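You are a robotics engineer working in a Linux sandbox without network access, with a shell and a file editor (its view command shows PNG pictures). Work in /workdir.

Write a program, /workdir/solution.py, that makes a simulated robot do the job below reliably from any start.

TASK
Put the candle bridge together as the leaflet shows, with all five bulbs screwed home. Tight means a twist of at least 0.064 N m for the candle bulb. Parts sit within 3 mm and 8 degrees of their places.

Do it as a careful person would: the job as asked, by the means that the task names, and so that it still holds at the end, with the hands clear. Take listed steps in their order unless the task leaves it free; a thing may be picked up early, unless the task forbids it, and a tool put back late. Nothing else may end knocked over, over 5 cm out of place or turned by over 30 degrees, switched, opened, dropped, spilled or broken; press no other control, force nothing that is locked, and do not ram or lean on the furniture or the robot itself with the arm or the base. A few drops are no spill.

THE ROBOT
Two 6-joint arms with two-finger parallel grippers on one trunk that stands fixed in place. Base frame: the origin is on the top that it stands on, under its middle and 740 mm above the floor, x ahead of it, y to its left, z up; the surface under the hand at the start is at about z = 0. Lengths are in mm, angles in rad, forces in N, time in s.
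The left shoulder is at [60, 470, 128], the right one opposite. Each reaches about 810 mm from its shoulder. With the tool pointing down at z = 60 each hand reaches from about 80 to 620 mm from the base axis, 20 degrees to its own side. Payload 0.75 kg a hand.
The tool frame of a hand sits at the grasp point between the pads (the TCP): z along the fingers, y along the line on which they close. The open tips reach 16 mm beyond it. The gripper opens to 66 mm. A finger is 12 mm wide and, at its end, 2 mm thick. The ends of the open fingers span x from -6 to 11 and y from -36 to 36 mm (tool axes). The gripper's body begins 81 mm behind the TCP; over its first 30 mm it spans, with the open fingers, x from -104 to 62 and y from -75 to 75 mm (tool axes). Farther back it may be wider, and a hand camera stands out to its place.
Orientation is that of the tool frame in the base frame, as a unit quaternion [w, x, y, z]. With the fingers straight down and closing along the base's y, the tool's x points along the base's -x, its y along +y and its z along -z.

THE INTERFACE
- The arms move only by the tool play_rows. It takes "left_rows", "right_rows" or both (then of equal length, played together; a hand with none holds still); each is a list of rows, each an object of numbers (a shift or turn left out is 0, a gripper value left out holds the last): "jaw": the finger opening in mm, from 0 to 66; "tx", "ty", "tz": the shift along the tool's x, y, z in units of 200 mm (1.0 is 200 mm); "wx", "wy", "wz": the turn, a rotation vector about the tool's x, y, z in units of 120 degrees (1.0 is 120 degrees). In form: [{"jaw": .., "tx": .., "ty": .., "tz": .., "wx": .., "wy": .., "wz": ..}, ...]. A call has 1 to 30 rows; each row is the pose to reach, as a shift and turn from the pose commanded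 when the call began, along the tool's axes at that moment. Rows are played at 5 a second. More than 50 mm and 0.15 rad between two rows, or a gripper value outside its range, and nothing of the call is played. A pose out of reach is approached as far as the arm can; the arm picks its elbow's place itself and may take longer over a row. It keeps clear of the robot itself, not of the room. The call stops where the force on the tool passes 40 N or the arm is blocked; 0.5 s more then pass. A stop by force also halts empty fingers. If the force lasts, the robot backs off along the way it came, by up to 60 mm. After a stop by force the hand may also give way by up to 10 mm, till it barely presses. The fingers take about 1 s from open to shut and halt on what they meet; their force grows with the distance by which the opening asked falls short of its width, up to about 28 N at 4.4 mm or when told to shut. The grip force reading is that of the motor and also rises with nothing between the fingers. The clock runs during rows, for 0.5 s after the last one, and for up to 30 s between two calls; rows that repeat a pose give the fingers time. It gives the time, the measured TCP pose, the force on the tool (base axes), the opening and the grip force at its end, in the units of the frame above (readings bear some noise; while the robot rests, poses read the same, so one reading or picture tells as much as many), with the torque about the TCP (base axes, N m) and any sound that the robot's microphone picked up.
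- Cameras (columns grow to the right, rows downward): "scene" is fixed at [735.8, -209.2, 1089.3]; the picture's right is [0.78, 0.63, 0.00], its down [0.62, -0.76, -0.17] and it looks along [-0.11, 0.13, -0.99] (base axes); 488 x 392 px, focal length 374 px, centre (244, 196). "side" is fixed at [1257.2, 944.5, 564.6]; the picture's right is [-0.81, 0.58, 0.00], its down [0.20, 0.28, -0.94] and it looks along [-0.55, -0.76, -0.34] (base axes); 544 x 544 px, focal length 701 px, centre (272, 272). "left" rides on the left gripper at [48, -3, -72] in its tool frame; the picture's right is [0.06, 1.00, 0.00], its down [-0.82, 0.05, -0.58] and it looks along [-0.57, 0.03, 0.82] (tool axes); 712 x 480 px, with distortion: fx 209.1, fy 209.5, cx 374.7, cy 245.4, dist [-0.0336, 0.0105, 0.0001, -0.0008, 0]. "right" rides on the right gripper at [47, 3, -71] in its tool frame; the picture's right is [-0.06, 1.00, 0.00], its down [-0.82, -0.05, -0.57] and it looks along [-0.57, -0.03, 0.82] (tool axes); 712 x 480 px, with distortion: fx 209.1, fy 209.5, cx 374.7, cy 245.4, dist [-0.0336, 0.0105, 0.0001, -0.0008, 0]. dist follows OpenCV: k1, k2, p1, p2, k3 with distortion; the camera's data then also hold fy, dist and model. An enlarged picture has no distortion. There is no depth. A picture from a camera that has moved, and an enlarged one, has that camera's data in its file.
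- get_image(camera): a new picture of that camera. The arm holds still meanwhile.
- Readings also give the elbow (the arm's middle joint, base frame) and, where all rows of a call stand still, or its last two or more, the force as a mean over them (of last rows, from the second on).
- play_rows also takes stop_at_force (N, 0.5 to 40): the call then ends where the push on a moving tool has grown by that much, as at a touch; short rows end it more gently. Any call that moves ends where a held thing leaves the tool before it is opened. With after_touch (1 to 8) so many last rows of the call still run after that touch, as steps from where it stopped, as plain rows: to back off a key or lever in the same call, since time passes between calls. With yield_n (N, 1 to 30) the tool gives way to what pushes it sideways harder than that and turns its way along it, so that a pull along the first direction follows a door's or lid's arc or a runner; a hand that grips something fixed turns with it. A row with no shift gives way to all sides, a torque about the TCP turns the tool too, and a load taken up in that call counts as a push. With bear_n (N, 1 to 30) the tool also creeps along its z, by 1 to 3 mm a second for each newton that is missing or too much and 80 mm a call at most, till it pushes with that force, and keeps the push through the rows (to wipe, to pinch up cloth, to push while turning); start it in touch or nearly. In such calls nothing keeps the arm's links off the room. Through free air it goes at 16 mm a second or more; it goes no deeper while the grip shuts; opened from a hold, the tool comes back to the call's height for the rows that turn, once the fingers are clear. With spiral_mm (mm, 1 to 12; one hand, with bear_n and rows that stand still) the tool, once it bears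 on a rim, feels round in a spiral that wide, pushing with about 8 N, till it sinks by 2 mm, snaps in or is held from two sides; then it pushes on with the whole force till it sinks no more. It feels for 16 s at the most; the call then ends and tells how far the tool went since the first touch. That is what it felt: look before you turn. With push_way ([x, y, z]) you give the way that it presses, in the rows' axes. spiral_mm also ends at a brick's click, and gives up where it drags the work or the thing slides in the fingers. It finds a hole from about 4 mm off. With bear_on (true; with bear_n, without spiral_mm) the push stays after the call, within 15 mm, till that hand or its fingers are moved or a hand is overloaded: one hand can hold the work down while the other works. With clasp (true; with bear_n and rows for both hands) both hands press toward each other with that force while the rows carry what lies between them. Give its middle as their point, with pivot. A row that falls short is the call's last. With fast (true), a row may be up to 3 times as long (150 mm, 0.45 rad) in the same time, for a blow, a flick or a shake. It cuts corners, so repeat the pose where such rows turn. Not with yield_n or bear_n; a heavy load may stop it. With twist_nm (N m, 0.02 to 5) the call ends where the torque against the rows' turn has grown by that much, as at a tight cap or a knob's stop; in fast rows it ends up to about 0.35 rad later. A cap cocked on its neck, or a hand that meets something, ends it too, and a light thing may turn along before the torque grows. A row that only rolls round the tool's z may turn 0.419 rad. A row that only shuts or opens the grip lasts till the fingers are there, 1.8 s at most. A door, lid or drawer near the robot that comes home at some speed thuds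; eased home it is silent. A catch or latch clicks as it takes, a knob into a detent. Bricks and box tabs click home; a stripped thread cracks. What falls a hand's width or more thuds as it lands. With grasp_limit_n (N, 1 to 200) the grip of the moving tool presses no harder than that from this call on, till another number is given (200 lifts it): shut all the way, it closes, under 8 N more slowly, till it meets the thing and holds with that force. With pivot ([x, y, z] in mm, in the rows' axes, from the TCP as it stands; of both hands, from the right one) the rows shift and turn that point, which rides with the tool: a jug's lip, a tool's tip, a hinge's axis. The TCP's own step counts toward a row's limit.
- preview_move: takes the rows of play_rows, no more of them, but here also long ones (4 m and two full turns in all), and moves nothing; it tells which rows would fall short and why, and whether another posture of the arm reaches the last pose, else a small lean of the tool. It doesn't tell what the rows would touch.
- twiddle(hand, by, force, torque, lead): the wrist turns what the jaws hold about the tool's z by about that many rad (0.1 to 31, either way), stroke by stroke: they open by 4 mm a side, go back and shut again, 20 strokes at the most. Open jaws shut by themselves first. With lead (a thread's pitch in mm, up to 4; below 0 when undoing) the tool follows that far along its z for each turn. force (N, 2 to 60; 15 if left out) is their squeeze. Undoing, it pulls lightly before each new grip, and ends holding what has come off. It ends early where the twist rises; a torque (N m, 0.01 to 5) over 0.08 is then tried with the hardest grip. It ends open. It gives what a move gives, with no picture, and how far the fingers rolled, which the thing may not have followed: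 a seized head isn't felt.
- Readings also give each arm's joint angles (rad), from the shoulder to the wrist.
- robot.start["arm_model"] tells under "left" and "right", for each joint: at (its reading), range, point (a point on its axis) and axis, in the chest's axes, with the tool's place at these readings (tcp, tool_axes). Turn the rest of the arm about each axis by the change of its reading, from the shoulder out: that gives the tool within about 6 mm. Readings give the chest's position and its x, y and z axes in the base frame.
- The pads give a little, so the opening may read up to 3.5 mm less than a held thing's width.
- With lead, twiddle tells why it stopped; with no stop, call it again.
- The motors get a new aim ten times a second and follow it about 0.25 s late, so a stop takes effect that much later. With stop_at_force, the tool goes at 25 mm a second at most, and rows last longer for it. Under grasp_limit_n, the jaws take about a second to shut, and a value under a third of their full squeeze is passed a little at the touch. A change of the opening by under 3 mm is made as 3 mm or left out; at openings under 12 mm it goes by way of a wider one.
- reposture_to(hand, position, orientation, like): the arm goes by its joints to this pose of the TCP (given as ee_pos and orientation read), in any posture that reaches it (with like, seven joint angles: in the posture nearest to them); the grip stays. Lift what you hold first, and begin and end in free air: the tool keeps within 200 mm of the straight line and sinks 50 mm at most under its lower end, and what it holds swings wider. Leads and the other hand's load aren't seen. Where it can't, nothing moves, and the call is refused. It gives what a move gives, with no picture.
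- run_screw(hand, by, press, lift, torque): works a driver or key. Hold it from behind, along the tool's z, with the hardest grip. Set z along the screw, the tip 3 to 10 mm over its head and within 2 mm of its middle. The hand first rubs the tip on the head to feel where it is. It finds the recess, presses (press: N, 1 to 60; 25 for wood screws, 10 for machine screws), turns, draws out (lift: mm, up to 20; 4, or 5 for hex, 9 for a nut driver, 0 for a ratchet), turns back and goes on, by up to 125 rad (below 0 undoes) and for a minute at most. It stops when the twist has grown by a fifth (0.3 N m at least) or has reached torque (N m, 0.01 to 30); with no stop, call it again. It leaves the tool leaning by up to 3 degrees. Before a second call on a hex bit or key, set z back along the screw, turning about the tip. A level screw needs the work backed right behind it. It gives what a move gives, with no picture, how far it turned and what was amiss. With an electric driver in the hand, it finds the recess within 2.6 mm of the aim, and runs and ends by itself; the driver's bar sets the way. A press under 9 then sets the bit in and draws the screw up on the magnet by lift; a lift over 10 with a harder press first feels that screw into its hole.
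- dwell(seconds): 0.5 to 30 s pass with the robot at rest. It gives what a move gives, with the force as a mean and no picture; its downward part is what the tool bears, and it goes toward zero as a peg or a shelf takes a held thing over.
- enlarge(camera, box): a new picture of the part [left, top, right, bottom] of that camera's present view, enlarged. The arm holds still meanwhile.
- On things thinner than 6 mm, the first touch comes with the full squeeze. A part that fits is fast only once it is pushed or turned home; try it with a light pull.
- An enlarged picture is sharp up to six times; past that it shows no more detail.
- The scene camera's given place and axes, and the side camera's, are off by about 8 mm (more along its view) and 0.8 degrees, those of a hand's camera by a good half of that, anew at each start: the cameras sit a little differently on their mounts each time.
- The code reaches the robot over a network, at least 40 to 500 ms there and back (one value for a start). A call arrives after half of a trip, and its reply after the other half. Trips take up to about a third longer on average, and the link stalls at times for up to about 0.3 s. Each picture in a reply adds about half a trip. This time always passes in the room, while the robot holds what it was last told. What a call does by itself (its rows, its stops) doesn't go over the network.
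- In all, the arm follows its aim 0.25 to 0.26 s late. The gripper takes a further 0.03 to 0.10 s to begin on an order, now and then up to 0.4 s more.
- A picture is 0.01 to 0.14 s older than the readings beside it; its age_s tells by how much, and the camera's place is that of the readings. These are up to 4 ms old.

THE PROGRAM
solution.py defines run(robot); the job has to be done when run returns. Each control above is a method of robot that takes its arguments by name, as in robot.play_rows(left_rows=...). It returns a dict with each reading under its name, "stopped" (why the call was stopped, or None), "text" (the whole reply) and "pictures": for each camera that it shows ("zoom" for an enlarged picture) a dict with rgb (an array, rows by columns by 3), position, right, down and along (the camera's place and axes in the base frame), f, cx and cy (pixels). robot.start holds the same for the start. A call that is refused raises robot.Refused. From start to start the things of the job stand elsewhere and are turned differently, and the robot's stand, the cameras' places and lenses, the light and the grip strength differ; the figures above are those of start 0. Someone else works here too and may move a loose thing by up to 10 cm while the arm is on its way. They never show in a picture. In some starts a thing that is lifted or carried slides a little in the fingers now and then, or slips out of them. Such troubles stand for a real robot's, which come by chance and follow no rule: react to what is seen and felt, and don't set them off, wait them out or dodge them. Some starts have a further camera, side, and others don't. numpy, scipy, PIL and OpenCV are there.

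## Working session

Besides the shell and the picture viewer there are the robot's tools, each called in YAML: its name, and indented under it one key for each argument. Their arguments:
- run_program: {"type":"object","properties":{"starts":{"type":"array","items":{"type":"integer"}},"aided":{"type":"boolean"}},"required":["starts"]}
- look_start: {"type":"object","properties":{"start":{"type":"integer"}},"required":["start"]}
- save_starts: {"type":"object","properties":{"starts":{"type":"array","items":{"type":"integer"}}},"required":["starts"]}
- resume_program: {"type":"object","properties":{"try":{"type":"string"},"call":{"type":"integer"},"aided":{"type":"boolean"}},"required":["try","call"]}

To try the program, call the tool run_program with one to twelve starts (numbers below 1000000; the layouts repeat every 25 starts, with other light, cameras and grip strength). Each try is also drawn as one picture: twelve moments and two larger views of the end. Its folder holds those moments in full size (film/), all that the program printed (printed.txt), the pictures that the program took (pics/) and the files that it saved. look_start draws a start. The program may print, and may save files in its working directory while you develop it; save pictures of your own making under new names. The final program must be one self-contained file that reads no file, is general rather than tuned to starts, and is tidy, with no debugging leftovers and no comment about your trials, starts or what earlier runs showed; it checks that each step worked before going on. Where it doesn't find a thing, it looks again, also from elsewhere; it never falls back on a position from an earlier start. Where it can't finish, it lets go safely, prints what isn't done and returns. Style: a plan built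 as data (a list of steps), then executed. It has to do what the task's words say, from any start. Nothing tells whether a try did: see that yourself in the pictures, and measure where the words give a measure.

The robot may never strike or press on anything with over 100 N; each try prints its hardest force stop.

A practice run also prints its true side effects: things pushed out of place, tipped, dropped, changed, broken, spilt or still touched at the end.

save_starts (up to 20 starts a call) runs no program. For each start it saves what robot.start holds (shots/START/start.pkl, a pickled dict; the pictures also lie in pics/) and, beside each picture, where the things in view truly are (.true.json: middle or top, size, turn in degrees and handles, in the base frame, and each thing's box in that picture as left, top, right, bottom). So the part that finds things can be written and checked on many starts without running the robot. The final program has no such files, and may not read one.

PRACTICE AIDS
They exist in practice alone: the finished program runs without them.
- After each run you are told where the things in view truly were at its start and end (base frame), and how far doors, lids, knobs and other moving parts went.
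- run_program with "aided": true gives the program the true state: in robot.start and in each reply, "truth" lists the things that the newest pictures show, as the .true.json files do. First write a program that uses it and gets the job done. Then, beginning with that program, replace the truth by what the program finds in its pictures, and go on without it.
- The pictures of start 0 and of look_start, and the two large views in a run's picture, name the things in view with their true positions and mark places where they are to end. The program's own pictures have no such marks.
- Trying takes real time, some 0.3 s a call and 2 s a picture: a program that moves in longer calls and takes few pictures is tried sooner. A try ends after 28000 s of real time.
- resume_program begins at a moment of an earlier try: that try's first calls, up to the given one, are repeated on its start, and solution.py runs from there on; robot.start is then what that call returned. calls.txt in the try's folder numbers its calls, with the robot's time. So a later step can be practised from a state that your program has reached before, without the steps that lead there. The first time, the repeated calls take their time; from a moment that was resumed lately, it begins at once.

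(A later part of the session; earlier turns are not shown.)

```bash
cd /workdir; ls -la src dev; wc -l src/*.py; cat src/a_geom.py src/b_models.py
```

```text
dev:
total 688
drwxr-xr-x 2 agent agent   4096 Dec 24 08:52 .
drwxr-xr-x 8 agent agent   4096 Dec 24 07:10 ..
-rw-r--r-- 1 agent agent    636 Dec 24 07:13 a1.py
-rw-r--r-- 1 agent agent    634 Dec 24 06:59 a2.py
-rw-r--r-- 1 agent agent   1121 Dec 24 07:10 a3.py
-rw-r--r-- 1 agent agent   1371 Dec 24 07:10 a4.py
-rw-r--r-- 1 agent agent   2115 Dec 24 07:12 a5.py
-rw-r--r-- 1 agent agent    762 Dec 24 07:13 a6.py
-rw-r--r-- 1 agent agent   1145 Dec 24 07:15 a7.py
-rw-r--r-- 1 agent agent   1815 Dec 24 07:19 a8.py
-rw-r--r-- 1 agent agent    805 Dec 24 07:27 a9.py
-rw-r--r-- 1 agent agent  78304 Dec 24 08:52 all_src.py
-rw-r--r-- 1 agent agent   3625 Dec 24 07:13 base0.py
-rw-r--r-- 1 agent agent 109242 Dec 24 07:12 br0.pkl
-rw-r--r-- 1 agent agent 109201 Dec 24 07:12 br6.pkl
-rw-r--r-- 1 agent agent 109189 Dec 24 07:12 br8.pkl
-rw-r--r-- 1 agent agent    308 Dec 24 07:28 build.py
-rw-r--r-- 1 agent agent   2227 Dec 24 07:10 dimfit.py
-rw-r--r-- 1 agent agent   1753 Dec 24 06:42 fit0.py
-rw-r--r-- 1 agent agent  19732 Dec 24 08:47 fix.pkl
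-rw-r--r-- 1 agent agent   1436 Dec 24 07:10 lib.py
-rw-r--r-- 1 agent agent   1324 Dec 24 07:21 p1.py
-rw-r--r-- 1 agent agent   2855 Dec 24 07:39 p2.py
-rw-r--r-- 1 agent agent   1932 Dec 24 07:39 p3.py
-rw-r--r-- 1 agent agent    236 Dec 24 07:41 p4.py
-rw-r--r-- 1 agent agent  85776 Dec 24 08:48 parts.pkl
-rw-r--r-- 1 agent agent   1095 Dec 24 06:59 plot.py
-rw-r--r-- 1 agent agent    591 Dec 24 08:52 q1.py
-rw-r--r-- 1 agent agent   1294 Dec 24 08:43 s1.py
-rw-r--r-- 1 agent agent    484 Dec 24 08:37 s2.py
-rw-r--r-- 1 agent agent    638 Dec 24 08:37 s3.py
-rw-r--r-- 1 agent agent   1346 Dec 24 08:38 s4.py
-rw-r--r-- 1 agent agent    608 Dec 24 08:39 s5.py
-rw-r--r-- 1 agent agent   1454 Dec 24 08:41 s6.py
-rw-r--r-- 1 agent agent   2146 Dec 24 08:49 s7.py
-rw-r--r-- 1 agent agent    957 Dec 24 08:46 s8.py
-rw-r--r-- 1 agent agent   1367 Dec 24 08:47 s9.py
-rw-r--r-- 1 agent agent    176 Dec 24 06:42 side0.npy
-rw-r--r-- 1 agent agent    755 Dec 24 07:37 v1.py
-rw-r--r-- 1 agent agent    950 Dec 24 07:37 v2.py
-rw-r--r-- 1 agent agent    254 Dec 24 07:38 v3.py
-rw-r--r-- 1 agent agent    329 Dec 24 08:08 v4.py
-rw-r--r-- 1 agent agent    522 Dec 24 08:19 v5.py
-rw-r--r-- 1 agent agent    324 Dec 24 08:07 vlog.py
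-rw-r--r-- 1 agent agent   1985 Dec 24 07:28 x1.py
-rw-r--r-- 1 agent agent   1311 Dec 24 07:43 x2.py
-rw-r--r-- 1 agent agent    453 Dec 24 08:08 x3.py
-rw-r--r-- 1 agent agent   1061 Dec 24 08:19 x4.py
-rw-r--r-- 1 agent agent    815 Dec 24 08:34 x5.py
-rw-r--r-- 1 agent agent   6903 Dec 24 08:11 xbase.py

src:
total 100
drwxr-xr-x 2 agent agent  4096 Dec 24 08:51 .
drwxr-xr-x 8 agent agent  4096 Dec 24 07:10 ..
-rw-r--r-- 1 agent agent 11735 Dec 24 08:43 a_geom.py
-rw-r--r-- 1 agent agent  3682 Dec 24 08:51 b_models.py
-rw-r--r-- 1 agent agent 13786 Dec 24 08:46 c_vision.py
-rw-r--r-- 1 agent agent  9849 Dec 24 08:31 d_arm.py
-rw-r--r-- 1 agent agent  4410 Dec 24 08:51 e_scene.py
-rw-r--r-- 1 agent agent 18953 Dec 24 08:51 f_parts.py
-rw-r--r-- 1 agent agent  4508 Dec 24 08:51 g_world.py
-rw-r--r-- 1 agent agent 11381 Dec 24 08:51 h_plan.py
  301 src/a_geom.py
   66 src/b_models.py
  278 src/c_vision.py
  199 src/d_arm.py
   87 src/e_scene.py
  325 src/f_parts.py
   92 src/g_world.py
  202 src/h_plan.py
 1550 total
import itertools

import cv2
import numpy as np
from scipy.ndimage import gaussian_filter
from scipy.spatial import ConvexHull
from scipy.spatial.transform import Rotation

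cv2.setNumThreads(1)

# Lengths are in mm and angles in rad; a pose is a 4 x 4 matrix.
UP = np.array([0.0, 0.0, 1.0])
DEG = np.pi / 180


# ---------------------------------------------------------------- geometry

def unit(v):
    v = np.asarray(v, float)
    return v / (np.linalg.norm(v, axis=-1, keepdims=True) + 1e-12)


def dist(a, b=0.0):
    return float(np.linalg.norm(np.subtract(a, b)))


def angle_between(a, b):
    return float(np.arccos(np.clip(unit(a) @ unit(b), -1, 1)))


def turn(vector):
    return cv2.Rodrigues(np.asarray(vector, float).reshape(3, 1))[0]


def turn_vector(R):
    return Rotation.from_matrix(R).as_rotvec()


def rot_about(k, angle):
    """Turns about the k-th axis, for one angle or an array of them."""
    i, j = (k + 1) % 3, (k + 2) % 3
    R = np.zeros(np.shape(angle) + (3, 3))
    R[..., k, k], R[..., i, i], R[..., j, j] = 1, np.cos(angle), np.cos(angle)
    R[..., j, i], R[..., i, j] = np.sin(angle), -np.sin(angle)
    return R


def rot_y(angle):
    return rot_about(1, angle)


def rot_z(angle):
    return rot_about(2, angle)


def pose(R=np.eye(3), p=(0, 0, 0)):
    T = np.zeros(np.broadcast_shapes(np.shape(R)[:-2], np.shape(p)[:-1]) + (4, 4))
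    T[..., :3, :3], T[..., :3, 3], T[..., 3, 3] = R, p, 1
    return T


def inverse(T):
    R = np.swapaxes(T[..., :3, :3], -1, -2)
    return pose(R, -(R @ T[..., :3, 3:])[..., 0])


def apply(T, X):
    return np.asarray(X, float) @ T[:3, :3].T + T[:3, 3]


def shifted(T, by):
    return pose(T[..., :3, :3], T[..., :3, 3] + by)


def nudged(T, twist, about=None):
    """T shifted by twist[:3] and turned by twist[3:] about a point (its own origin if none)."""
    about = T[:3, 3] if about is None else about
    R = turn(twist[3:])
    return pose(R @ T[:3, :3], about + R @ (T[:3, 3] - about) + twist[:3])


def twist_between(A, B):
    turned = turn_vector(B[..., :3, :3] @ np.swapaxes(A[..., :3, :3], -1, -2))
    return np.concatenate([B[..., :3, 3] - A[..., :3, 3], turned], -1)


def axis_pose(p, axis, towards=(1.0, 0.0, 1.3)):
    """Poses at p whose z is the axis and whose x points towards a direction as nearly as it can."""
    z = unit(axis)
    y = unit(np.cross(z, towards) + 1e-9 * np.cross(z, (0.3, 0.9, 0.2)))
    return pose(np.stack([np.cross(y, z), y, z], -1), p)


def turn_onto(a, b):
    """The least rotation vector that takes direction a to direction b."""
    return unit(np.cross(a, b)) * angle_between(a, b)


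# ---------------------------------------------------------------- shapes

RED, BRASS, GREEN, WHITE, GLASS, WOOD, DARK, PLAIN = range(8)


class Block:
    """A box between two corners."""

    def __init__(self, low, high, paint, foot_edges=True):
        self.low, self.high = np.array(low, float), np.array(high, float)
        self.paint, self.foot_edges = paint, foot_edges
        self.centre, self.half = (self.low + self.high) / 2, (self.high - self.low) / 2
        self.radius = dist(self.half)
        self.corners = self.centre + self.half * np.array(list(itertools.product((-1, 1), repeat=3)))

    def clearance(self, X):
        d = np.abs(X - self.centre) - self.half
        return np.linalg.norm(np.maximum(d, 0), axis=-1) + np.minimum(d.max(-1), 0)

    def hides(self, eye, X):
        ray = X - eye
        ray = np.where(np.abs(ray) < 1e-9, 1e-9, ray)
        a, b = (self.low + 0.3 - eye) / ray, (self.high - 0.3 - eye) / ray
        enter, leave = np.minimum(a, b).max(1), np.maximum(a, b).min(1)
        return (enter < leave) & (enter < 1) & (leave > 0)

    def outline(self, eye, step):
        """Points on the edges that face the eye: place, tangent, a direction off the body, paint."""
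        out = []
        for k in range(3):
            i, j = (k + 1) % 3, (k + 2) % 3
            n = max(2, int(2 * self.half[k] / step))
            along = ((np.arange(n) + 0.5) / n * 2 - 1) * (self.half[k] - 1)
            for si, sj in itertools.product((-1, 1), repeat=2):
                off = np.zeros(3)
                off[i], off[j] = si, sj
                middle = self.centre + off * self.half
                if (off * (eye - middle)).max() <= 0 or (off[2] < 0 and not self.foot_edges):
                    continue
                row = np.zeros((n, 10))
                row[:, :3], row[:, 3 + k], row[:, 6:9], row[:, 9] = middle, 1, off, self.paint
                row[:, k] += along
                out.append(row)
        return np.vstack(out)


class Lathe:
    """A turned body; the profile runs anticlockwise in (radius, height): (r, h, paint to the next, crease)."""

    CELL = 0.25
    RIM = 30.0

    def __init__(self, profile):
        self.profile = np.array(profile, float)
        rh = self.profile[:, :2]
        self.run = np.roll(rh, -1, 0) - rh
        self.normal = unit(np.c_[self.run[:, 1], -self.run[:, 0]])
        self.r, self.bottom, self.top = rh[:, 0].max(), rh[:, 1].min(), rh[:, 1].max()
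        self.centre = np.array([0, 0, (self.bottom + self.top) / 2])
        self.radius = float(np.hypot(self.r, (self.top - self.bottom) / 2))
        ring = np.exp(1j * np.arange(12) * np.pi / 6)
        self.corners = np.array([(r * z.real, r * z.imag, h) for r, h in rh for z in ring])
        grid = np.stack(np.meshgrid(np.arange(0, self.r + self.RIM, self.CELL),
                                    np.arange(self.bottom - self.RIM, self.top + self.RIM, self.CELL),
                                    indexing='ij'), -1)
        gap, inside = np.full(grid.shape[:2], np.inf), np.zeros(grid.shape[:2], bool)
        for a, run in zip(rh, self.run):
            if a[0] == 0 and run[0] == 0:
                continue
            d = grid - a
            t = np.clip(d @ run / (run @ run), 0, 1)
            gap = np.minimum(gap, np.linalg.norm(d - t[..., None] * run, axis=-1))
            if run[1]:
                spans = (d[..., 1] >= 0) != (d[..., 1] >= run[1])
                inside ^= spans & (d[..., 0] < d[..., 1] * run[0] / run[1])
        self.field = np.where(inside, -gap, gap).astype(np.float32)

    def clearance(self, X):
        i = np.hypot(X[..., 0], X[..., 1]) / self.CELL + 0.5
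        j = (X[..., 2] - self.bottom + self.RIM) / self.CELL + 0.5
        rows, cols = self.field.shape
        return self.field[np.minimum(i, rows - 1).astype(int), np.clip(j, 0, cols - 1).astype(int)]

    def hides(self, eye, X):
        length = np.linalg.norm(X - eye, axis=1)
        ray = (X - eye) / length[:, None]
        nearest = ray @ (self.centre - eye)
        chord = self.radius ** 2 - dist(self.centre, eye) ** 2 + nearest ** 2
        hidden = np.zeros(len(X), bool)
        k = np.nonzero(chord > 0)[0]
        if len(k):
            half = np.sqrt(chord[k])
            start, end = nearest[k] - half, np.minimum(nearest[k] + half, length[k] - 0.5)
            t = start[:, None] + (end - start)[:, None] * np.linspace(0, 1, 40)
            depth = self.clearance(eye + ray[k, None] * t[..., None]).min(1)
            hidden[k] = (depth < -0.3) & (end > start) & (end > 0)
        return hidden

    def outline(self, eye, step):
        """Points on the silhouette and the creases: place, tangent, a direction off the body, paint."""
        reach, bearing = np.hypot(eye[0], eye[1]) + 1e-9, np.arctan2(eye[1], eye[0])
        out = []
        for k, (r, h, paint, crease) in enumerate(self.profile):
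            (dr, dh), (nr, nh) = self.run[k], self.normal[k]
            grazing = (nr * r - nh * (eye[2] - h)) / (nr * reach) if nr > 0.05 else 2
            if abs(grazing) < 1:
                n = max(1, int(np.hypot(dr, dh) / step))
                t = (np.arange(n) + 0.5) / n
                for a in bearing + np.arccos(grazing) * np.array([-1, 1]):
                    c, s = np.cos(a), np.sin(a)
                    rest = np.tile([dr * c, dr * s, dh, nr * c, nr * s, nh, paint], (n, 1))
                    out.append(np.c_[(r + dr * t) * c, (r + dr * t) * s, h + dh * t, rest])
            if r:
                n = max(12, int(2 * np.pi * r / step))
                a = bearing + (np.arange(n) + 0.5) * 2 * np.pi / n
                c, s, one = np.cos(a), np.sin(a), np.ones(n)
                before, after = (m[0] * (reach * np.cos(a - bearing) - r) + m[1] * (eye[2] - h) > 0
                                 for m in (self.normal[k - 1], self.normal[k]))
                mr, mh = self.normal[k - 1] + self.normal[k]
                paints = np.where(after, paint, self.profile[k - 1, 2])
                ring = np.c_[r * c, r * s, h * one, -s, c, 0 * one, mr * c, mr * s, mh * one, paints]
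                out.append(ring[before | after if crease else before != after])
        out = np.vstack(out)
        return out[~self.hides(eye, out[:, :3])]

    def skin(self, step):
        """Points spread evenly over the surface: place, normal, paint."""
        out = []
        for (r, h, paint, _), (dr, dh), (nr, nh) in zip(self.profile, self.run, self.normal):
            n = max(1, round(np.hypot(dr, dh) / step))
            for t in (np.arange(n) + 0.5) / n if r or dr else ():
                m = max(3, round(2 * np.pi * (r + dr * t) * np.hypot(dr, dh) / n / step ** 2))
                a = (np.arange(m) + len(out) * 0.382) * 2 * np.pi / m
                c, s, one = np.cos(a), np.sin(a), np.ones(m)
                out.append(np.c_[(r + dr * t) * c, (r + dr * t) * s, (h + dh * t) * one, nr * c, nr * s, nh * one,
                                 paint * one])
        return np.vstack(out)


class Bore:
    """The mouth of a hole in a level face."""

    def __init__(self, r):
        self.r = self.radius = r
        self.centre = np.zeros(3)

    def clearance(self, X):
        return np.full(X.shape[:-1], np.inf)

    def hides(self, eye, X):
        return np.zeros(len(X), bool)

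    def outline(self, eye, step):
        n = max(14, int(2 * np.pi * self.r / step))
        a = np.arange(n) * 2 * np.pi / n
        c, s, zero = np.cos(a), np.sin(a), np.zeros(n)
        return np.c_[self.r * c, self.r * s, zero, -s, c, zero, c, s, zero, zero + DARK]


class Hull:
    """The convex hull of some points."""

    def __init__(self, points):
        self.corners = np.array(points, float)
        self.planes = np.unique(ConvexHull(self.corners).equations.round(4), axis=0)
        self.centre = (self.corners.min(0) + self.corners.max(0)) / 2
        self.radius = np.linalg.norm(self.corners - self.centre, axis=1).max()

    def clearance(self, X):
        return (X @ self.planes[:, :3].T + self.planes[:, 3]).max(-1)

    def hides(self, eye, X):
        start, rate = self.planes[:, :3] @ eye + self.planes[:, 3], (X - eye) @ self.planes[:, :3].T
        t = -start / np.where(np.abs(rate) < 1e-9, 1e-9, rate)
        enter, leave = np.where(rate < 0, t, 0).max(1), np.where(rate >= 0, t, 1).min(1)
        return np.maximum(enter, 0) < np.minimum(leave, 1)


def placed(solids, T):
    """Solids are (shape, pose) pairs."""
    return [(shape, T @ own) for shape, own in solids]


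def clearance(solids, X):
    gap = np.full(X.shape[:-1], np.inf)
    for shape, T in solids:
        gap = np.minimum(gap, shape.clearance(apply(inverse(T), X)))
    return gap


def hidden(solids, eye, X):
    out = np.zeros(len(X), bool)
    if not len(X):
        return out
    rays = unit(X - eye)
    for shape, T in solids:
        centre = apply(T, shape.centre) - eye
        k = np.nonzero(~out & (centre @ centre - (rays @ centre) ** 2 < shape.radius ** 2))[0]
        if len(k):
            back = inverse(T)
            out[k] = shape.hides(apply(back, eye), apply(back, X[k]))
    return out



# ---------------------------------------------------------------- the things of the job

BASE_TOP = 20.8
STEP_TOPS = (44.3, 68.3, 92.3, 68.3, 44.3)
POST_HEIGHT = 64.5
POST_FEET = [np.array([-20.0, 82.5 * (k - 2), z]) for k, z in enumerate(STEP_TOPS)]
TREE_HOLES = [np.array([31.0, y, BASE_TOP]) for y in (-125.0, -42.0, 42.0, 125.0)]

POST = Lathe([(0, 0, BRASS, 0), (7.45, 0, BRASS, 1), (7.45, 61.3, BRASS, 0), (6.5, POST_HEIGHT, BRASS, 1),
              (5.45, POST_HEIGHT, DARK, 1), (5.45, 53, DARK, 0), (0, 53, DARK, 0)])
BRIDGE = ([(Block((-50, -220.1, 6.0), (50, 220.1, BASE_TOP), RED), pose())]
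          + [(Block((-43.6, -half, low), (3.6, half, top), RED), pose())
             for half, low, top in ((199.7, BASE_TOP, 44.1), (116.9, 44.1, 68.1), (34.4, 68.1, 92.1))]
          + [(POST, pose(p=p)) for p in POST_FEET]
          + [(Bore(4.2), pose(p=p)) for p in TREE_HOLES])

# The rack with pegs for the sleeves, the stand with holes for trees and bulbs, and the leaflet on its prop.
RACK_TOP, STAND_TOP = 12.0, 20.0
RACK_PEGS = [np.array([64.0 * k, -40.0, RACK_TOP]) for k in range(-2, 3)]
STAND_HOLES = {'tree': [np.array([64.0 * k - 96, -35.0, STAND_TOP]) for k in range(4)],
               'bulb': [np.array([64.0 * k, 35.0, STAND_TOP]) for k in range(-2, 3)]}
PEG = Lathe([(0, 0, WOOD, 0), (6, 0, WOOD, 0), (6, 14.5, WOOD, 1), (0, 14.5, WOOD, 0)])
LEANING = pose(rot_y(-30 * DEG))
FIXTURES = {
    'bridge': BRIDGE,
    'rack': [(Block((-159.8, -79.7, 0), (159.8, 79.7, RACK_TOP), WOOD, False), pose())] + [(PEG, pose(p=p)) for p in RACK_PEGS],
    'stand': ([(Block((-160, -70, 0), (160, 70, STAND_TOP), PLAIN, False), pose())]
              + [(Bore(r), pose(p=p)) for kind, r in (('tree', 4.4), ('bulb', 5.2)) for p in STAND_HOLES[kind]]),
    'leaflet': [(Block((-2, -211, 0), (0, 211, 304), PLAIN), LEANING)],
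}
LEAFLET_SPACE = Hull([(x, y, z) for x, z in ((8, -5), (-148, 270), (-160, 270), (-205, -5)) for y in (-219, 219)])
BEYOND_TABLE = Block((-8, -2000, -10), (2000, 2000, 1), PLAIN)

SHAPES = {
    'tree': Lathe([(0, 0, WOOD, 0), (2.6, 0, WOOD, 1), (4, 1.6, WOOD, 0), (4, 12, GREEN, 1), (9, 12, GREEN, 1),
                   (9, 26.2, GREEN, 1), (5.2, 29.1, GREEN, 0), (7.7, 29.1, GREEN, 1), (2.9, 37.2, GREEN, 0),
                   (5.4, 37.2, GREEN, 1), (0.6, 47.2, GREEN, 0), (0, 47.2, GREEN, 0)]),
    'cup': Lathe([(8.1, 0.7, BRASS, 1), (18, 0.7, BRASS, 1), (18, 10.9, BRASS, 1), (16.4, 10.9, BRASS, 1),
                  (16.4, 2.4, BRASS, 1), (8.1, 2.4, BRASS, 1)]),
    'sleeve': Lathe([(8.9, 0, WHITE, 1), (10.95, 0, WHITE, 1), (10.95, 60, WHITE, 1), (8.9, 60, DARK, 1)]),
    'bulb': Lathe([(0, 0, PLAIN, 0), (2.6, 0, PLAIN, 0), (4.55, 2, PLAIN, 0), (4.55, 10.3, PLAIN, 0),
                   (8.95, 10.3, WHITE, 1), (8.95, 22.3, GLASS, 1), (9.2, 27, GLASS, 0), (8.45, 33, GLASS, 0),
                   (6.85, 40, GLASS, 0), (4.6, 47, GLASS, 0), (1, 55.6, GLASS, 0), (0, 56.1, GLASS, 0)]),
}

# A finger from its tip back, in the tool frame: z, least x, most x, and its two faces as y beyond half the opening.
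FINGER = np.array([(16, -0.7, 9.7, 0, 1.5), (-30, -19.5, 23, 5, 23.5), (-50, -27, 28.5, 7.2, 27),
                   (-76, -20, 20, 8, 28)])


def finger_hull(grown):
    return Hull([(x, y, z + grown) for z, left, right, inner, outer in FINGER
                 for x in (left - grown, right + grown) for y in (inner - grown, outer + grown)])


def mirrored(hull):
    return Hull(hull.corners * (1, -1, 1))


FINGER_SCREENS = (mirrored(finger_hull(1.8)), finger_hull(1.8))


def fingers(tool, opening, hulls=FINGER_SCREENS):
    return [(hull, tool @ pose(p=(0, sign * opening / 2, 0))) for hull, sign in zip(hulls, (-1, 1))]
```

```bash
cd /workdir; cat src/c_vision.py src/d_arm.py
```

```text
# ---------------------------------------------------------------- pictures and edge fitting

def ramp(x, low, high):
    return np.clip((x - low) / (high - low), 0, 1)


def paint_likeness(rgb):
    """For white-balanced colours: how well each one suits each paint, from 0 to 1."""
    r, g, b = (rgb[..., k] + 6 for k in range(3))
    light, warm, yellow = (r + g + b) / 3, g / r, b / g
    red = ramp(warm, 0.72, 0.45) * ramp(yellow, 0.55, 0.8)
    return np.stack([
        red,
        ramp(b / r, 0.62, 0.4) * ramp(yellow, 0.9, 0.65) * ramp(warm, 0.25, 0.4),
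        ramp(g / np.maximum(r, b), 1.1, 1.35),
        ramp(b / r, 0.65, 0.8) * ramp(warm, 1.25, 1.1) * ramp(light, 40, 80),
        ramp(yellow, 0.92, 0.78) * ramp(warm, 0.6, 0.72) * ramp(light, 40, 70),
        ramp(b / r, 0.9, 0.78) * ramp(warm, 0.45, 0.55),
        ramp(light, 70, 35),
        np.full(r.shape, 0.7, np.float32)], -1)


def directed_edges(rgb):
    """Edge strength from 0 to 1 for eight directions of the normal."""
    tone = np.sqrt(rgb + 8)
    gx, gy = (cv2.Sobel(tone, -1, *d, scale=1 / 8) for d in ((1, 0), (0, 1)))
    xx, xy, yy = (gx * gx).sum(-1), (gx * gy).sum(-1), (gy * gy).sum(-1)
    total = xx + yy + 1e-6
    around = cv2.blur(np.sqrt(total), (7, 7))
    ridge = np.maximum(np.sqrt(total) - 0.6 * around, 0)
    strength = ridge / (ridge + 0.3 + 0.5 * around)
    edges = np.empty((8,) + total.shape, np.float32)
    for k in range(8):
        c, s = float(np.cos(k * np.pi / 8)), float(np.sin(k * np.pi / 8))
        edges[k] = strength * np.square(np.square((c * c * xx + 2 * c * s * xy + s * s * yy) / total))
    return edges


def direction_bins(normal):
    return np.round(np.arctan2(normal[..., 1], normal[..., 0]) * 8 / np.pi).astype(int) % 8


class View:
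    """A picture without distortion, with the pose of its camera (x right, y down, z along)."""

    def __init__(self, pixels, f, middle, T, balance=(1, 1, 1)):
        self.pixels, self.f, self.middle, self.T = pixels, f, np.asarray(middle, float), T
        self.height, self.width = pixels.shape[:2]
        self.balance, self.blurs, self.maps = np.float32(balance), {}, {}

    @property
    def rgb(self):
        clipped = ramp(self.pixels.min(-1, keepdims=True).astype(np.float32), 235, 255)
        return self.pixels * (self.balance + (1 - self.balance) * clipped)

    def part(self, low, high, shrink=1.0):
        """The part of the view between two corners, shrunk."""
        size = np.array([self.width, self.height])
        low = np.clip(low, 0, size - 16 * shrink).astype(int)
        high = np.clip(high, low + 16 * shrink, size).astype(int)
        pixels = self.pixels[low[1]:high[1], low[0]:high[0]]
        if shrink > 1:
            pixels = cv2.resize(pixels, None, fx=1 / shrink, fy=1 / shrink, interpolation=cv2.INTER_AREA)
        return View(pixels, self.f / shrink, (self.middle - low + 0.5) / shrink - 0.5, self.T, self.balance)

    def around(self, X, radius, finest=0.0):
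        """The part of the view that shows a ball about a point, with pixels no finer than so many mm."""
        scale = self.f / max(apply(inverse(self.T), X)[2], 30)
        uv, reach = self.project(X), radius * scale * 1.15 + 8
        return self.part(uv - reach, uv + reach, max(1.0, scale * finest))

    def shrunk(self, shrink):
        return self.part(np.zeros(2), np.array([self.width, self.height]), shrink)

    @property
    def eye(self):
        return self.T[:3, 3]

    def project(self, X):
        local = apply(inverse(self.T), X)
        return local[..., :2] / np.maximum(local[..., 2:], 1e-3) * self.f + self.middle

    def rays(self, uv):
        xy = (np.asarray(uv, float) - self.middle) / self.f
        return np.concatenate([xy, np.ones(xy.shape[:-1] + (1,))], -1) @ self.T[:3, :3].T

    def on_level(self, uv, z):
        rays = self.rays(uv)
        return self.eye + rays * ((z - self.eye[2]) / rays[..., 2:])

    def contains(self, uv, margin=3):
        return (uv >= margin).all(-1) & (uv[..., 0] < self.width - margin) & (uv[..., 1] < self.height - margin)

    def slopes(self, X):
        """How the picture of each point moves as the point does: N x 2 x 3."""
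        local = apply(inverse(self.T), X)
        J = np.zeros((len(X), 2, 3))
        J[:, 0, 0] = J[:, 1, 1] = 1
        J[:, :, 2] = -local[:, :2] / local[:, 2:]
        return J * (self.f / local[:, 2])[:, None, None] @ self.T[:3, :3].T

    def blurred(self, sigma):
        if sigma not in self.blurs:
            self.blurs[sigma] = cv2.GaussianBlur(self.rgb, (0, 0), sigma)
        return self.blurs[sigma]

    def edge_maps(self, shrink):
        """Edge strength in eight directions, and paint likeness, on a picture shrunk by a whole number."""
        if shrink not in self.maps:
            h, w = self.height // shrink, self.width // shrink
            small = cv2.resize(self.rgb[:h * shrink, :w * shrink], (w, h), interpolation=cv2.INTER_AREA)
            small = cv2.GaussianBlur(small, (0, 0), 0.6)
            self.maps[shrink] = directed_edges(small), paint_likeness(small)
        return self.maps[shrink]


def camera_pose(picture):
    u, _, vt = np.linalg.svd(np.c_[picture['right'], picture['down'], picture['along']])
    return pose(u @ vt, picture['position'])


def view_of(picture, T=None, balance=(1, 1, 1)):
    middle = np.array([picture['cx'], picture['cy']]) - 0.5
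    return View(picture['rgb'], picture['f'], middle, camera_pose(picture) if T is None else T, balance)


def grey_balance(view):
    """Factors that make the table top, the commonest greyish thing in the workplace, plain grey."""
    uv = view.project(np.mgrid[200:660:5, -550:550:5, 0:1].reshape(3, -1).T)
    u, v = uv[view.contains(uv)].astype(int).T
    rgb = view.pixels[v, u] + 1.0
    light = rgb.mean(1)
    tint = rgb / light[:, None]
    centre = np.ones(3)
    for reach in (0.2, 0.1, 0.05):
        near = (np.abs(tint - centre).max(1) < reach) & (light > 60) & (rgb.max(1) < 250)
        if near.sum() > 50:
            centre = np.median(tint[near], axis=0)
    return np.float32(1 / centre)


class Outline:
    """The edges of some solids that a view shows, as points with normals in the picture."""

    def __init__(self, view, solids, screens=(), spacing=6.0):
        rows, owners = [np.zeros((0, 10))], [np.zeros(0, int)]
        for k, (shape, T) in enumerate(solids):
            eye = apply(inverse(T), view.eye)
            distance = max(dist(eye, shape.centre) - shape.radius / 2, 60)
            uv = view.project(apply(T, shape.centre))
            if distance > 2 * shape.radius and not view.contains(uv, -3 * view.f * shape.radius / distance):
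                continue
            edge = shape.outline(eye, spacing * distance / view.f)
            edge[:, :3] = apply(T, edge[:, :3])
            edge[:, 3:6], edge[:, 6:9] = edge[:, 3:6] @ T[:3, :3].T, edge[:, 6:9] @ T[:3, :3].T
            edge = edge[view.contains(view.project(edge[:, :3]), 5)]
            others = [s for j, s in enumerate(solids) if j != k]
            edge = edge[~hidden(others + list(screens), view.eye, edge[:, :3])]
            rows.append(edge)
            owners.append(np.full(len(edge), k))
        rows = np.vstack(rows)
        self.view, self.X, self.paint, self.owner = view, rows[:, :3], rows[:, 9].astype(int), np.concatenate(owners)
        self.uv, self.slopes = view.project(self.X), view.slopes(self.X)
        along = unit(np.einsum('nij,nj->ni', self.slopes, rows[:, 3:6]))
        normal = np.c_[-along[:, 1], along[:, 0]]
        outward = np.einsum('ni,nij,nj->n', normal, self.slopes, rows[:, 6:9])
        self.normal = normal * np.where(outward < 0, -1, 1)[:, None]

    def motion(self, about):
        """How each point moves in the picture with a twist of the solids about a point: N x 2 x 6."""
        return np.concatenate([self.slopes, np.cross((self.X - about)[:, None], self.slopes)], 2)

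    def scores(self, shifts, shrink):
        """How well the outline lies on edges, for each of some guesses (guesses x N x 2 shifts in pixels)."""
        edges, paints = self.view.edge_maps(shrink)
        h, w = edges.shape[1:]
        uv = (self.uv + shifts + 0.5) / shrink
        bins = direction_bins(self.normal)
        inner = uv - 1.5 * self.normal
        u, v = np.clip(uv[..., 0], 0, w - 1).astype(int), np.clip(uv[..., 1], 0, h - 1).astype(int)
        iu, iv = np.clip(inner[..., 0], 0, w - 1).astype(int), np.clip(inner[..., 1], 0, h - 1).astype(int)
        return (edges[bins, v, u] * (0.25 + 0.75 * paints[iv, iu, self.paint])).mean(-1)

    def edges_near(self, reach, blur):
        """Edge candidates along each normal: their offsets in pixels and their worth (0 where there is none)."""
        side = int(np.ceil(2 * blur))
        steps = np.arange(-reach - side, reach + side + 1, dtype=np.float32)
        along = np.c_[-self.normal[:, 1], self.normal[:, 0]]
        strip = 0
        for slide in (-1.5, 0, 1.5):
            at = (self.uv + slide * along)[:, None] + steps[:, None] * self.normal[:, None]
            strip = strip + cv2.remap(self.view.blurred(blur), at.astype(np.float32), None, cv2.INTER_LINEAR,
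                                      borderMode=cv2.BORDER_REPLICATE) / 3
        n = 2 * reach + 1
        slope = np.linalg.norm(strip[:, 2:] - strip[:, :-2], axis=-1) / 2
        before, here, after = (slope[:, side - 1 + k:side - 1 + k + n] for k in (-1, 0, 1))
        offsets = steps[side:side + n] + np.clip((after - before) / (2 * (2 * here - before - after) + 1e-6), -0.5, 0.5)
        inner, outer = strip[:, :n], strip[:, 2 * side:]
        contrast = np.linalg.norm(np.sqrt(inner + 8) - np.sqrt(outer + 8), axis=-1)
        likeness = paint_likeness(inner)[np.arange(len(strip)), :, self.paint]
        worth = contrast ** 2 / (contrast ** 2 + 0.6) * (0.25 + 0.75 * likeness)
        worth *= np.sqrt(here / (here.max(1, keepdims=True) + 1e-6))
        return offsets, worth * ((here >= before) & (here > after))


class Fit:
    """A twist (about a point) that lays solids onto their edges, with its covariance and the share of edges found."""

    def __init__(self, twist, about, cov, found, count, information=None):
        self.twist, self.about, self.cov, self.found, self.count = twist, about, cov, found, count
        self.information = information

    def moved(self, T):
        return nudged(T, self.twist, self.about)


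def spread_of(shift, angle):
    """Twist directions scaled by their uncertainty, as columns; each argument is one number or three."""
    scale = np.r_[np.broadcast_to(shift, 3), np.broadcast_to(angle, 3)]
    return np.diag(scale)[:, scale > 0]


def search_edges(outline, about, spread, finest=1):
    """The best twist within the spread, by a coarse-to-fine random search; also its score."""
    rng = np.random.default_rng(0)
    motion = outline.motion(about) @ spread
    n = spread.shape[1]
    flat = motion.reshape(-1, n)
    sizes, axes = np.linalg.eigh(flat.T @ flat / len(motion))
    sizes = np.sqrt(np.maximum(sizes, 1e-9))
    motion = (motion @ axes).astype(np.float32)
    size = np.sqrt(np.prod(np.ptp(outline.uv, axis=0) + 1))
    shrink = int(np.clip(min(sizes.max() / 2, size / 14), finest, 8))
    guesses = rng.normal(size=(900, n)) * np.minimum(1, sizes / shrink) * 1.2
    guesses[0] = 0
    while True:
        for scatter in (1.0, 0.5):
            score = outline.scores(np.einsum('nik,gk->gni', motion, guesses.astype(np.float32)), shrink)
            order = np.argsort(-score * np.exp(-0.012 * (guesses ** 2).sum(1)))[:24]
            best, guesses = guesses[order], np.repeat(guesses[order], 12, 0)
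            guesses += rng.normal(size=guesses.shape) * np.minimum(0.6, scatter * shrink / sizes)
            guesses[::12] = best
        if shrink <= finest:
            return spread @ axes @ best[0], float(score[order[0]])
        shrink = max(finest, shrink // 2)


def fit_edges(views, solids, about, spread, screens=(), search=True, spacing=7.0, blur=1.0, coarse=2):
    """Fit solids, as one rigid body, to one or more views; spread holds the uncertain twists as columns."""
    twist, n = np.zeros(6), spread.shape[1]
    nothing = Fit(twist, about, spread @ spread.T, 0.0, 0, np.zeros((6, 6)))
    if search:
        outline = Outline(views[0], solids, screens, spacing * 1.4)
        if len(outline.X) < 8:
            return nothing
        twist, _ = search_edges(outline, about, spread, coarse)
    z = np.linalg.lstsq(spread, twist, rcond=None)[0]
    for reach, widths in ((7, (3.0, 2.0, 1.5)), (4, (1.4, 1.0, 0.8, 0.8))):
        moved = [(shape, nudged(T, spread @ z, about)) for shape, T in solids]
        outlines = [o for o in (Outline(v, moved, screens, spacing) for v in views) if len(o.X)]
        if sum(len(o.X) for o in outlines) < 8:
            return nothing
        centre = about + (spread @ z)[:3]
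        full = np.vstack([np.einsum('ni,nik->nk', o.normal, o.motion(centre)) for o in outlines])
        offsets, worth = (np.vstack(part) for part in zip(*(o.edges_near(reach, blur) for o in outlines)))
        J, step = full @ spread, np.zeros(n)
        for width in np.array(widths) * max(1.0, blur):
            share = worth * np.exp(-0.5 * ((offsets - (J @ step)[:, None]) / width) ** 2)
            total = share.sum(1)
            aim = (share * offsets).sum(1) / (total + 1e-9)
            weight = total / (total + 0.12) / width ** 2
            step = np.linalg.solve(J.T @ (J * weight[:, None]) + np.eye(n), J.T @ (weight * aim) - z)
        z = z + step
    information = full.T @ (full * weight[:, None])
    cov = spread @ np.linalg.inv(spread.T @ information @ spread + np.eye(n)) @ spread.T
    return Fit(spread @ z, about, cov, float((total / (total + 0.12)).mean()), len(total), information)



# ---------------------------------------------------------------- the arms

UPPER_ARM, ELBOW_OFFSET, FOREARM, HAND = 305.85, 0.19596, 300.0, 199.7
JOINT_LOW = np.array([-2.6, -1.2, 0.42, -2.9, 0.25, -2.95])
JOINT_HIGH = np.array([2.6, 1.17, 2.9, 2.9, 2.13, 2.95])
# A joint comes to rest SAG beyond its command, less PLAY in the direction that it last moved.
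SAG = np.array([0.0, 8.5, 9.5, 0.0, -0.5, 0.0]) / 1000
PLAY = np.array([4.4, 10.0, 6.3, 1.5, 2.0, 6.5]) / 1000
# What may be amiss in an arm: joint zeros, the camera's shift and turn on its mount, the foot's shift and tilt.
AMISS = np.array([0.02, 0.012, 0.012] + [0.025] * 3 + [3.5] * 3 + [0.006] * 3 + [20, 20, 3] + [0.005] * 2)
POSE_NOISE = np.diag([0.25] * 3 + [0.0008] * 3) ** 2
WIDE_OPEN = 66.0


def chain(q):
    """Elbow, wrist and tool pose for joint angles (... x 6), reckoned from the shoulder."""
    waist = rot_z(q[..., 0])
    elbow = (waist @ rot_y(q[..., 1] + ELBOW_OFFSET))[..., 2] * UPPER_ARM
    forearm = waist @ rot_y(q[..., 1] + q[..., 2])
    wrist = elbow + forearm[..., 2] * FOREARM
    R = forearm @ rot_z(q[..., 3]) @ rot_y(q[..., 4]) @ rot_z(q[..., 5])
    return elbow, wrist, pose(R, wrist + R[..., 2] * HAND)


def unchain(T):
    """Joint angles for tool poses (... x 4 x 4) reckoned from the shoulder; the arm is stretched if too short."""
    x, y, z = np.moveaxis(T[..., :3, 3] - T[..., :3, 2] * HAND, -1, 0)
    bend = np.arccos(np.clip((x * x + y * y + z * z - UPPER_ARM ** 2 - FOREARM ** 2) / (2 * UPPER_ARM * FOREARM), -1, 1))
    lean = np.arctan2(np.hypot(x, y), z) - np.arctan2(FOREARM * np.sin(bend), UPPER_ARM + FOREARM * np.cos(bend))
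    waist = np.arctan2(y, x)
    M = np.swapaxes(rot_z(waist) @ rot_y(lean + bend), -1, -2) @ T[..., :3, :3]
    return np.stack([waist, lean - ELBOW_OFFSET, bend + ELBOW_OFFSET, np.arctan2(M[..., 1, 2], M[..., 0, 2]),
                     np.arccos(np.clip(M[..., 2, 2], -1, 1)), np.arctan2(M[..., 2, 1], -M[..., 2, 0])], -1)


def within_limits(q):
    return ((q > JOINT_LOW) & (q < JOINT_HIGH)).all(-1)


def tool_axes(bearing, tilt, roll):
    """A tool that points down, tilted towards a bearing; with no roll its camera is on the near, lower side."""
    return rot_z(bearing) @ rot_y(np.pi - np.asarray(tilt)) @ rot_z(roll)


def paced(path, step=32.0, swing=0.12):
    """A joint path cut anew into rows that start and end gently."""
    fine = np.vstack([np.linspace(a, b, 12, endpoint=False) for a, b in zip(path, path[1:])] + [path[-1:]])
    T = chain(fine)[2]
    moves = twist_between(T[:-1], T[1:])
    effort = np.max([np.linalg.norm(moves[:, :3], axis=1) / step, np.linalg.norm(moves[:, 3:], axis=1) / swing,
                     np.abs(np.diff(fine, axis=0)).max(1) / 0.14], 0)
    done = np.r_[0, np.cumsum(effort + 1e-9)]
    if done[-1] < 2:
        marks = np.linspace(0, done[-1], int(done[-1] * 2) + 2)[1:]
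    else:
        marks = np.r_[np.linspace(0.4, done[-1] - 0.7, int(done[-1] - 1.1) + 2), done[-1] - 0.2, done[-1]]
    return np.stack([np.interp(marks, done, fine[:, j]) for j in range(6)], 1)


class Arm:
    """One arm with its camera. Poses are true ones: the arm learns from pictures what is amiss in its readings."""

    def __init__(self, robot, side):
        self.robot, self.side = robot, side
        self.outward = 1.0 if side == 'left' else -1.0
        self.shoulder = np.array([60.0, 470 * self.outward, 128.0])
        self.read(robot.start)
        picture = robot.start['pictures'][side]
        self.read_mount = inverse(shifted(chain(self.q)[2], self.shoulder)) @ camera_pose(picture)
        self.focal, self.middle = picture['f'], np.array([picture['cx'], picture['cy']])
        self.size = np.array(picture['rgb'].shape[1::-1], float)
        self.balance = np.ones(3)
        self.command = self.q - SAG * 0.6
        self.jaw, self.held = WIDE_OPEN, None
        self.sightings, self.amiss, self.doubt = [], np.zeros(len(AMISS)), np.eye(len(AMISS))
        self.zeros, self.mount, self.foot = self.build(self.amiss)

    def read(self, reply):
        w, x, y, z = reply[self.side + '_orientation']
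        R = Rotation.from_quat([x, y, z, w]).as_matrix()
        self.q = unchain(pose(R, np.array(reply[self.side + '_ee_pos']) - self.shoulder))
        self.opening, self.reply = reply[self.side + '_opening'], reply

    def build(self, amiss):
        e = amiss * AMISS
        return e[:6], nudged(self.read_mount, e[6:12]), pose(turn([e[15], e[16], 0]), self.shoulder + e[12:15])

    def tool_at(self, q):
        return self.foot @ chain(q + self.zeros)[2]

    def joints_for(self, T):
        return unchain(inverse(self.foot) @ T) - self.zeros

    @property
    def tool(self):
        return self.tool_at(self.q)

    @property
    def camera(self):
        return self.tool @ self.mount

    def camera_slopes(self, q):
        """The camera's poses at some joint angles, and their twists with each thing amiss (N x 6 x 17)."""
        cameras = self.tool_at(q) @ self.mount
        slopes = []
        for change in 0.01 * np.eye(len(AMISS)):
            zeros, mount, foot = self.build(self.amiss + change)
            slopes.append(twist_between(cameras, foot @ chain(q + zeros)[2] @ mount) / 0.01)
        return cameras, np.stack(slopes, -1)

    def learn(self, camera, cov):
        """Take in where the camera truly is at the present joint angles."""
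        self.sightings.append((self.q, camera, np.linalg.inv(2 * cov + POSE_NOISE)))
        q, seen, weights = (np.array(column) for column in zip(*self.sightings))
        trust = np.ones(len(q))
        for _ in range(3):
            cameras, A = self.camera_slopes(q)
            misses = twist_between(cameras, seen)
            WA = weights @ A * trust[:, None, None]
            self.doubt = np.linalg.inv(np.einsum('nik,nil->kl', A, WA) + np.eye(len(AMISS)))
            step = self.doubt @ (np.einsum('nik,ni->k', WA, misses) - self.amiss)
            misses -= A @ step
            trust = 1 / (1 + (np.einsum('ni,nij,nj->n', misses, weights, misses) / 25) ** 2)
            self.amiss = self.amiss + step
            self.zeros, self.mount, self.foot = self.build(self.amiss)

    def camera_spread(self):
        """The twists, as columns, by which the camera may be off its reckoned pose."""
        A = self.camera_slopes(self.q[None])[1][0]
        return np.linalg.cholesky(A @ self.doubt @ A.T + 4 * POSE_NOISE)

    def look(self, zoom, at=None):
        """A view from the hand's camera, enlarged about a point; by default about the middle of its upper half."""
        centre = self.middle * (1, 0.5)
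        if at is not None:
            local = apply(inverse(self.camera), at)
            centre = self.middle + self.focal * local[:2] / max(local[2], 1.0)
        corner = np.clip(centre - self.size / zoom / 2, 0, self.size - self.size / zoom)
        box = [int(round(x)) for x in (*corner, *(corner + self.size / zoom))]
        picture = self.robot.enlarge(camera=self.side, box=box)['pictures']['zoom']
        self.q = unchain(shifted(camera_pose(picture) @ inverse(self.read_mount), -self.shoulder))
        return view_of(picture, self.camera, self.balance)

    def send(self, commands, **options):
        """Play commanded joint angles as rows; says whether all of them were played."""
        for first in range(0, len(commands), 30):
            part = commands[first:first + 30]
            steps = twist_between(pose(), inverse(chain(self.command)[2]) @ chain(part)[2])
            steps /= [200] * 3 + [120 * DEG] * 3
            rows = [dict(zip(('tx', 'ty', 'tz', 'wx', 'wy', 'wz'), map(float, s)), jaw=self.jaw) for s in steps]
            self.read(self.robot.play_rows(**{self.side + '_rows': rows}, **options))
            self.command = part[-1]
            if self.reply['stopped']:
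                self.command = self.q - SAG
                return False
        return True

    def play(self, rows, touching=False, **options):
        """Go through joint angles, leading each joint by its play; in free air the command is then reckoned anew."""
        commands, rest, command = [], self.q, self.command
        for q in rows:
            moving = np.abs(q - rest) > 0.0004
            command = np.where(moving, q - SAG + PLAY * np.sign(q - rest), command)
            rest = np.where(moving, q, rest)
            commands.append(command)
        far = np.abs(rows[-1] - self.q) > 0.05
        through = self.send(np.array(commands), **options)
        if through and not touching:
            self.command = self.command + np.where(far, 0.6, 0.4) * (self.q - rest)
        return through

    def follow(self, path, step=32.0, **options):
        return self.play(paced(np.vstack([self.q, path]), step), **options)

    def line(self, start, end):
        """Joint angles along a straight way between two tool poses."""
        twist = twist_between(start, end)
        n = int(max(dist(twist[:3]) / 12, dist(twist[3:]) / 0.08)) + 1
        return self.joints_for(np.array([nudged(start, twist * k / n) for k in range(1, n + 1)]))

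    def slide(self, T, step=20.0, **options):
        return self.follow(self.line(self.tool, T), step, **options)

    def settle(self, T, tolerance=(1.0, 1.0, 1.5), point=(0, 0, 0), tries=6):
        """Bring a point of the tool to where it is at the pose T; gives the miss."""
        miss = apply(self.tool, point) - apply(T, point)
        for _ in range(tries):
            if dist(miss / tolerance) < 1 and dist(twist_between(self.tool, T)[3:]) < 0.02:
                break
            self.slide(T)
            miss = apply(self.tool, point) - apply(T, point)
        return miss

    def grip(self, jaw, force=200, rows=1):
        self.jaw = float(np.clip(jaw, 0, WIDE_OPEN))
        self.send(np.tile(self.command, (rows, 1)), grasp_limit_n=force)
        return self.opening
```

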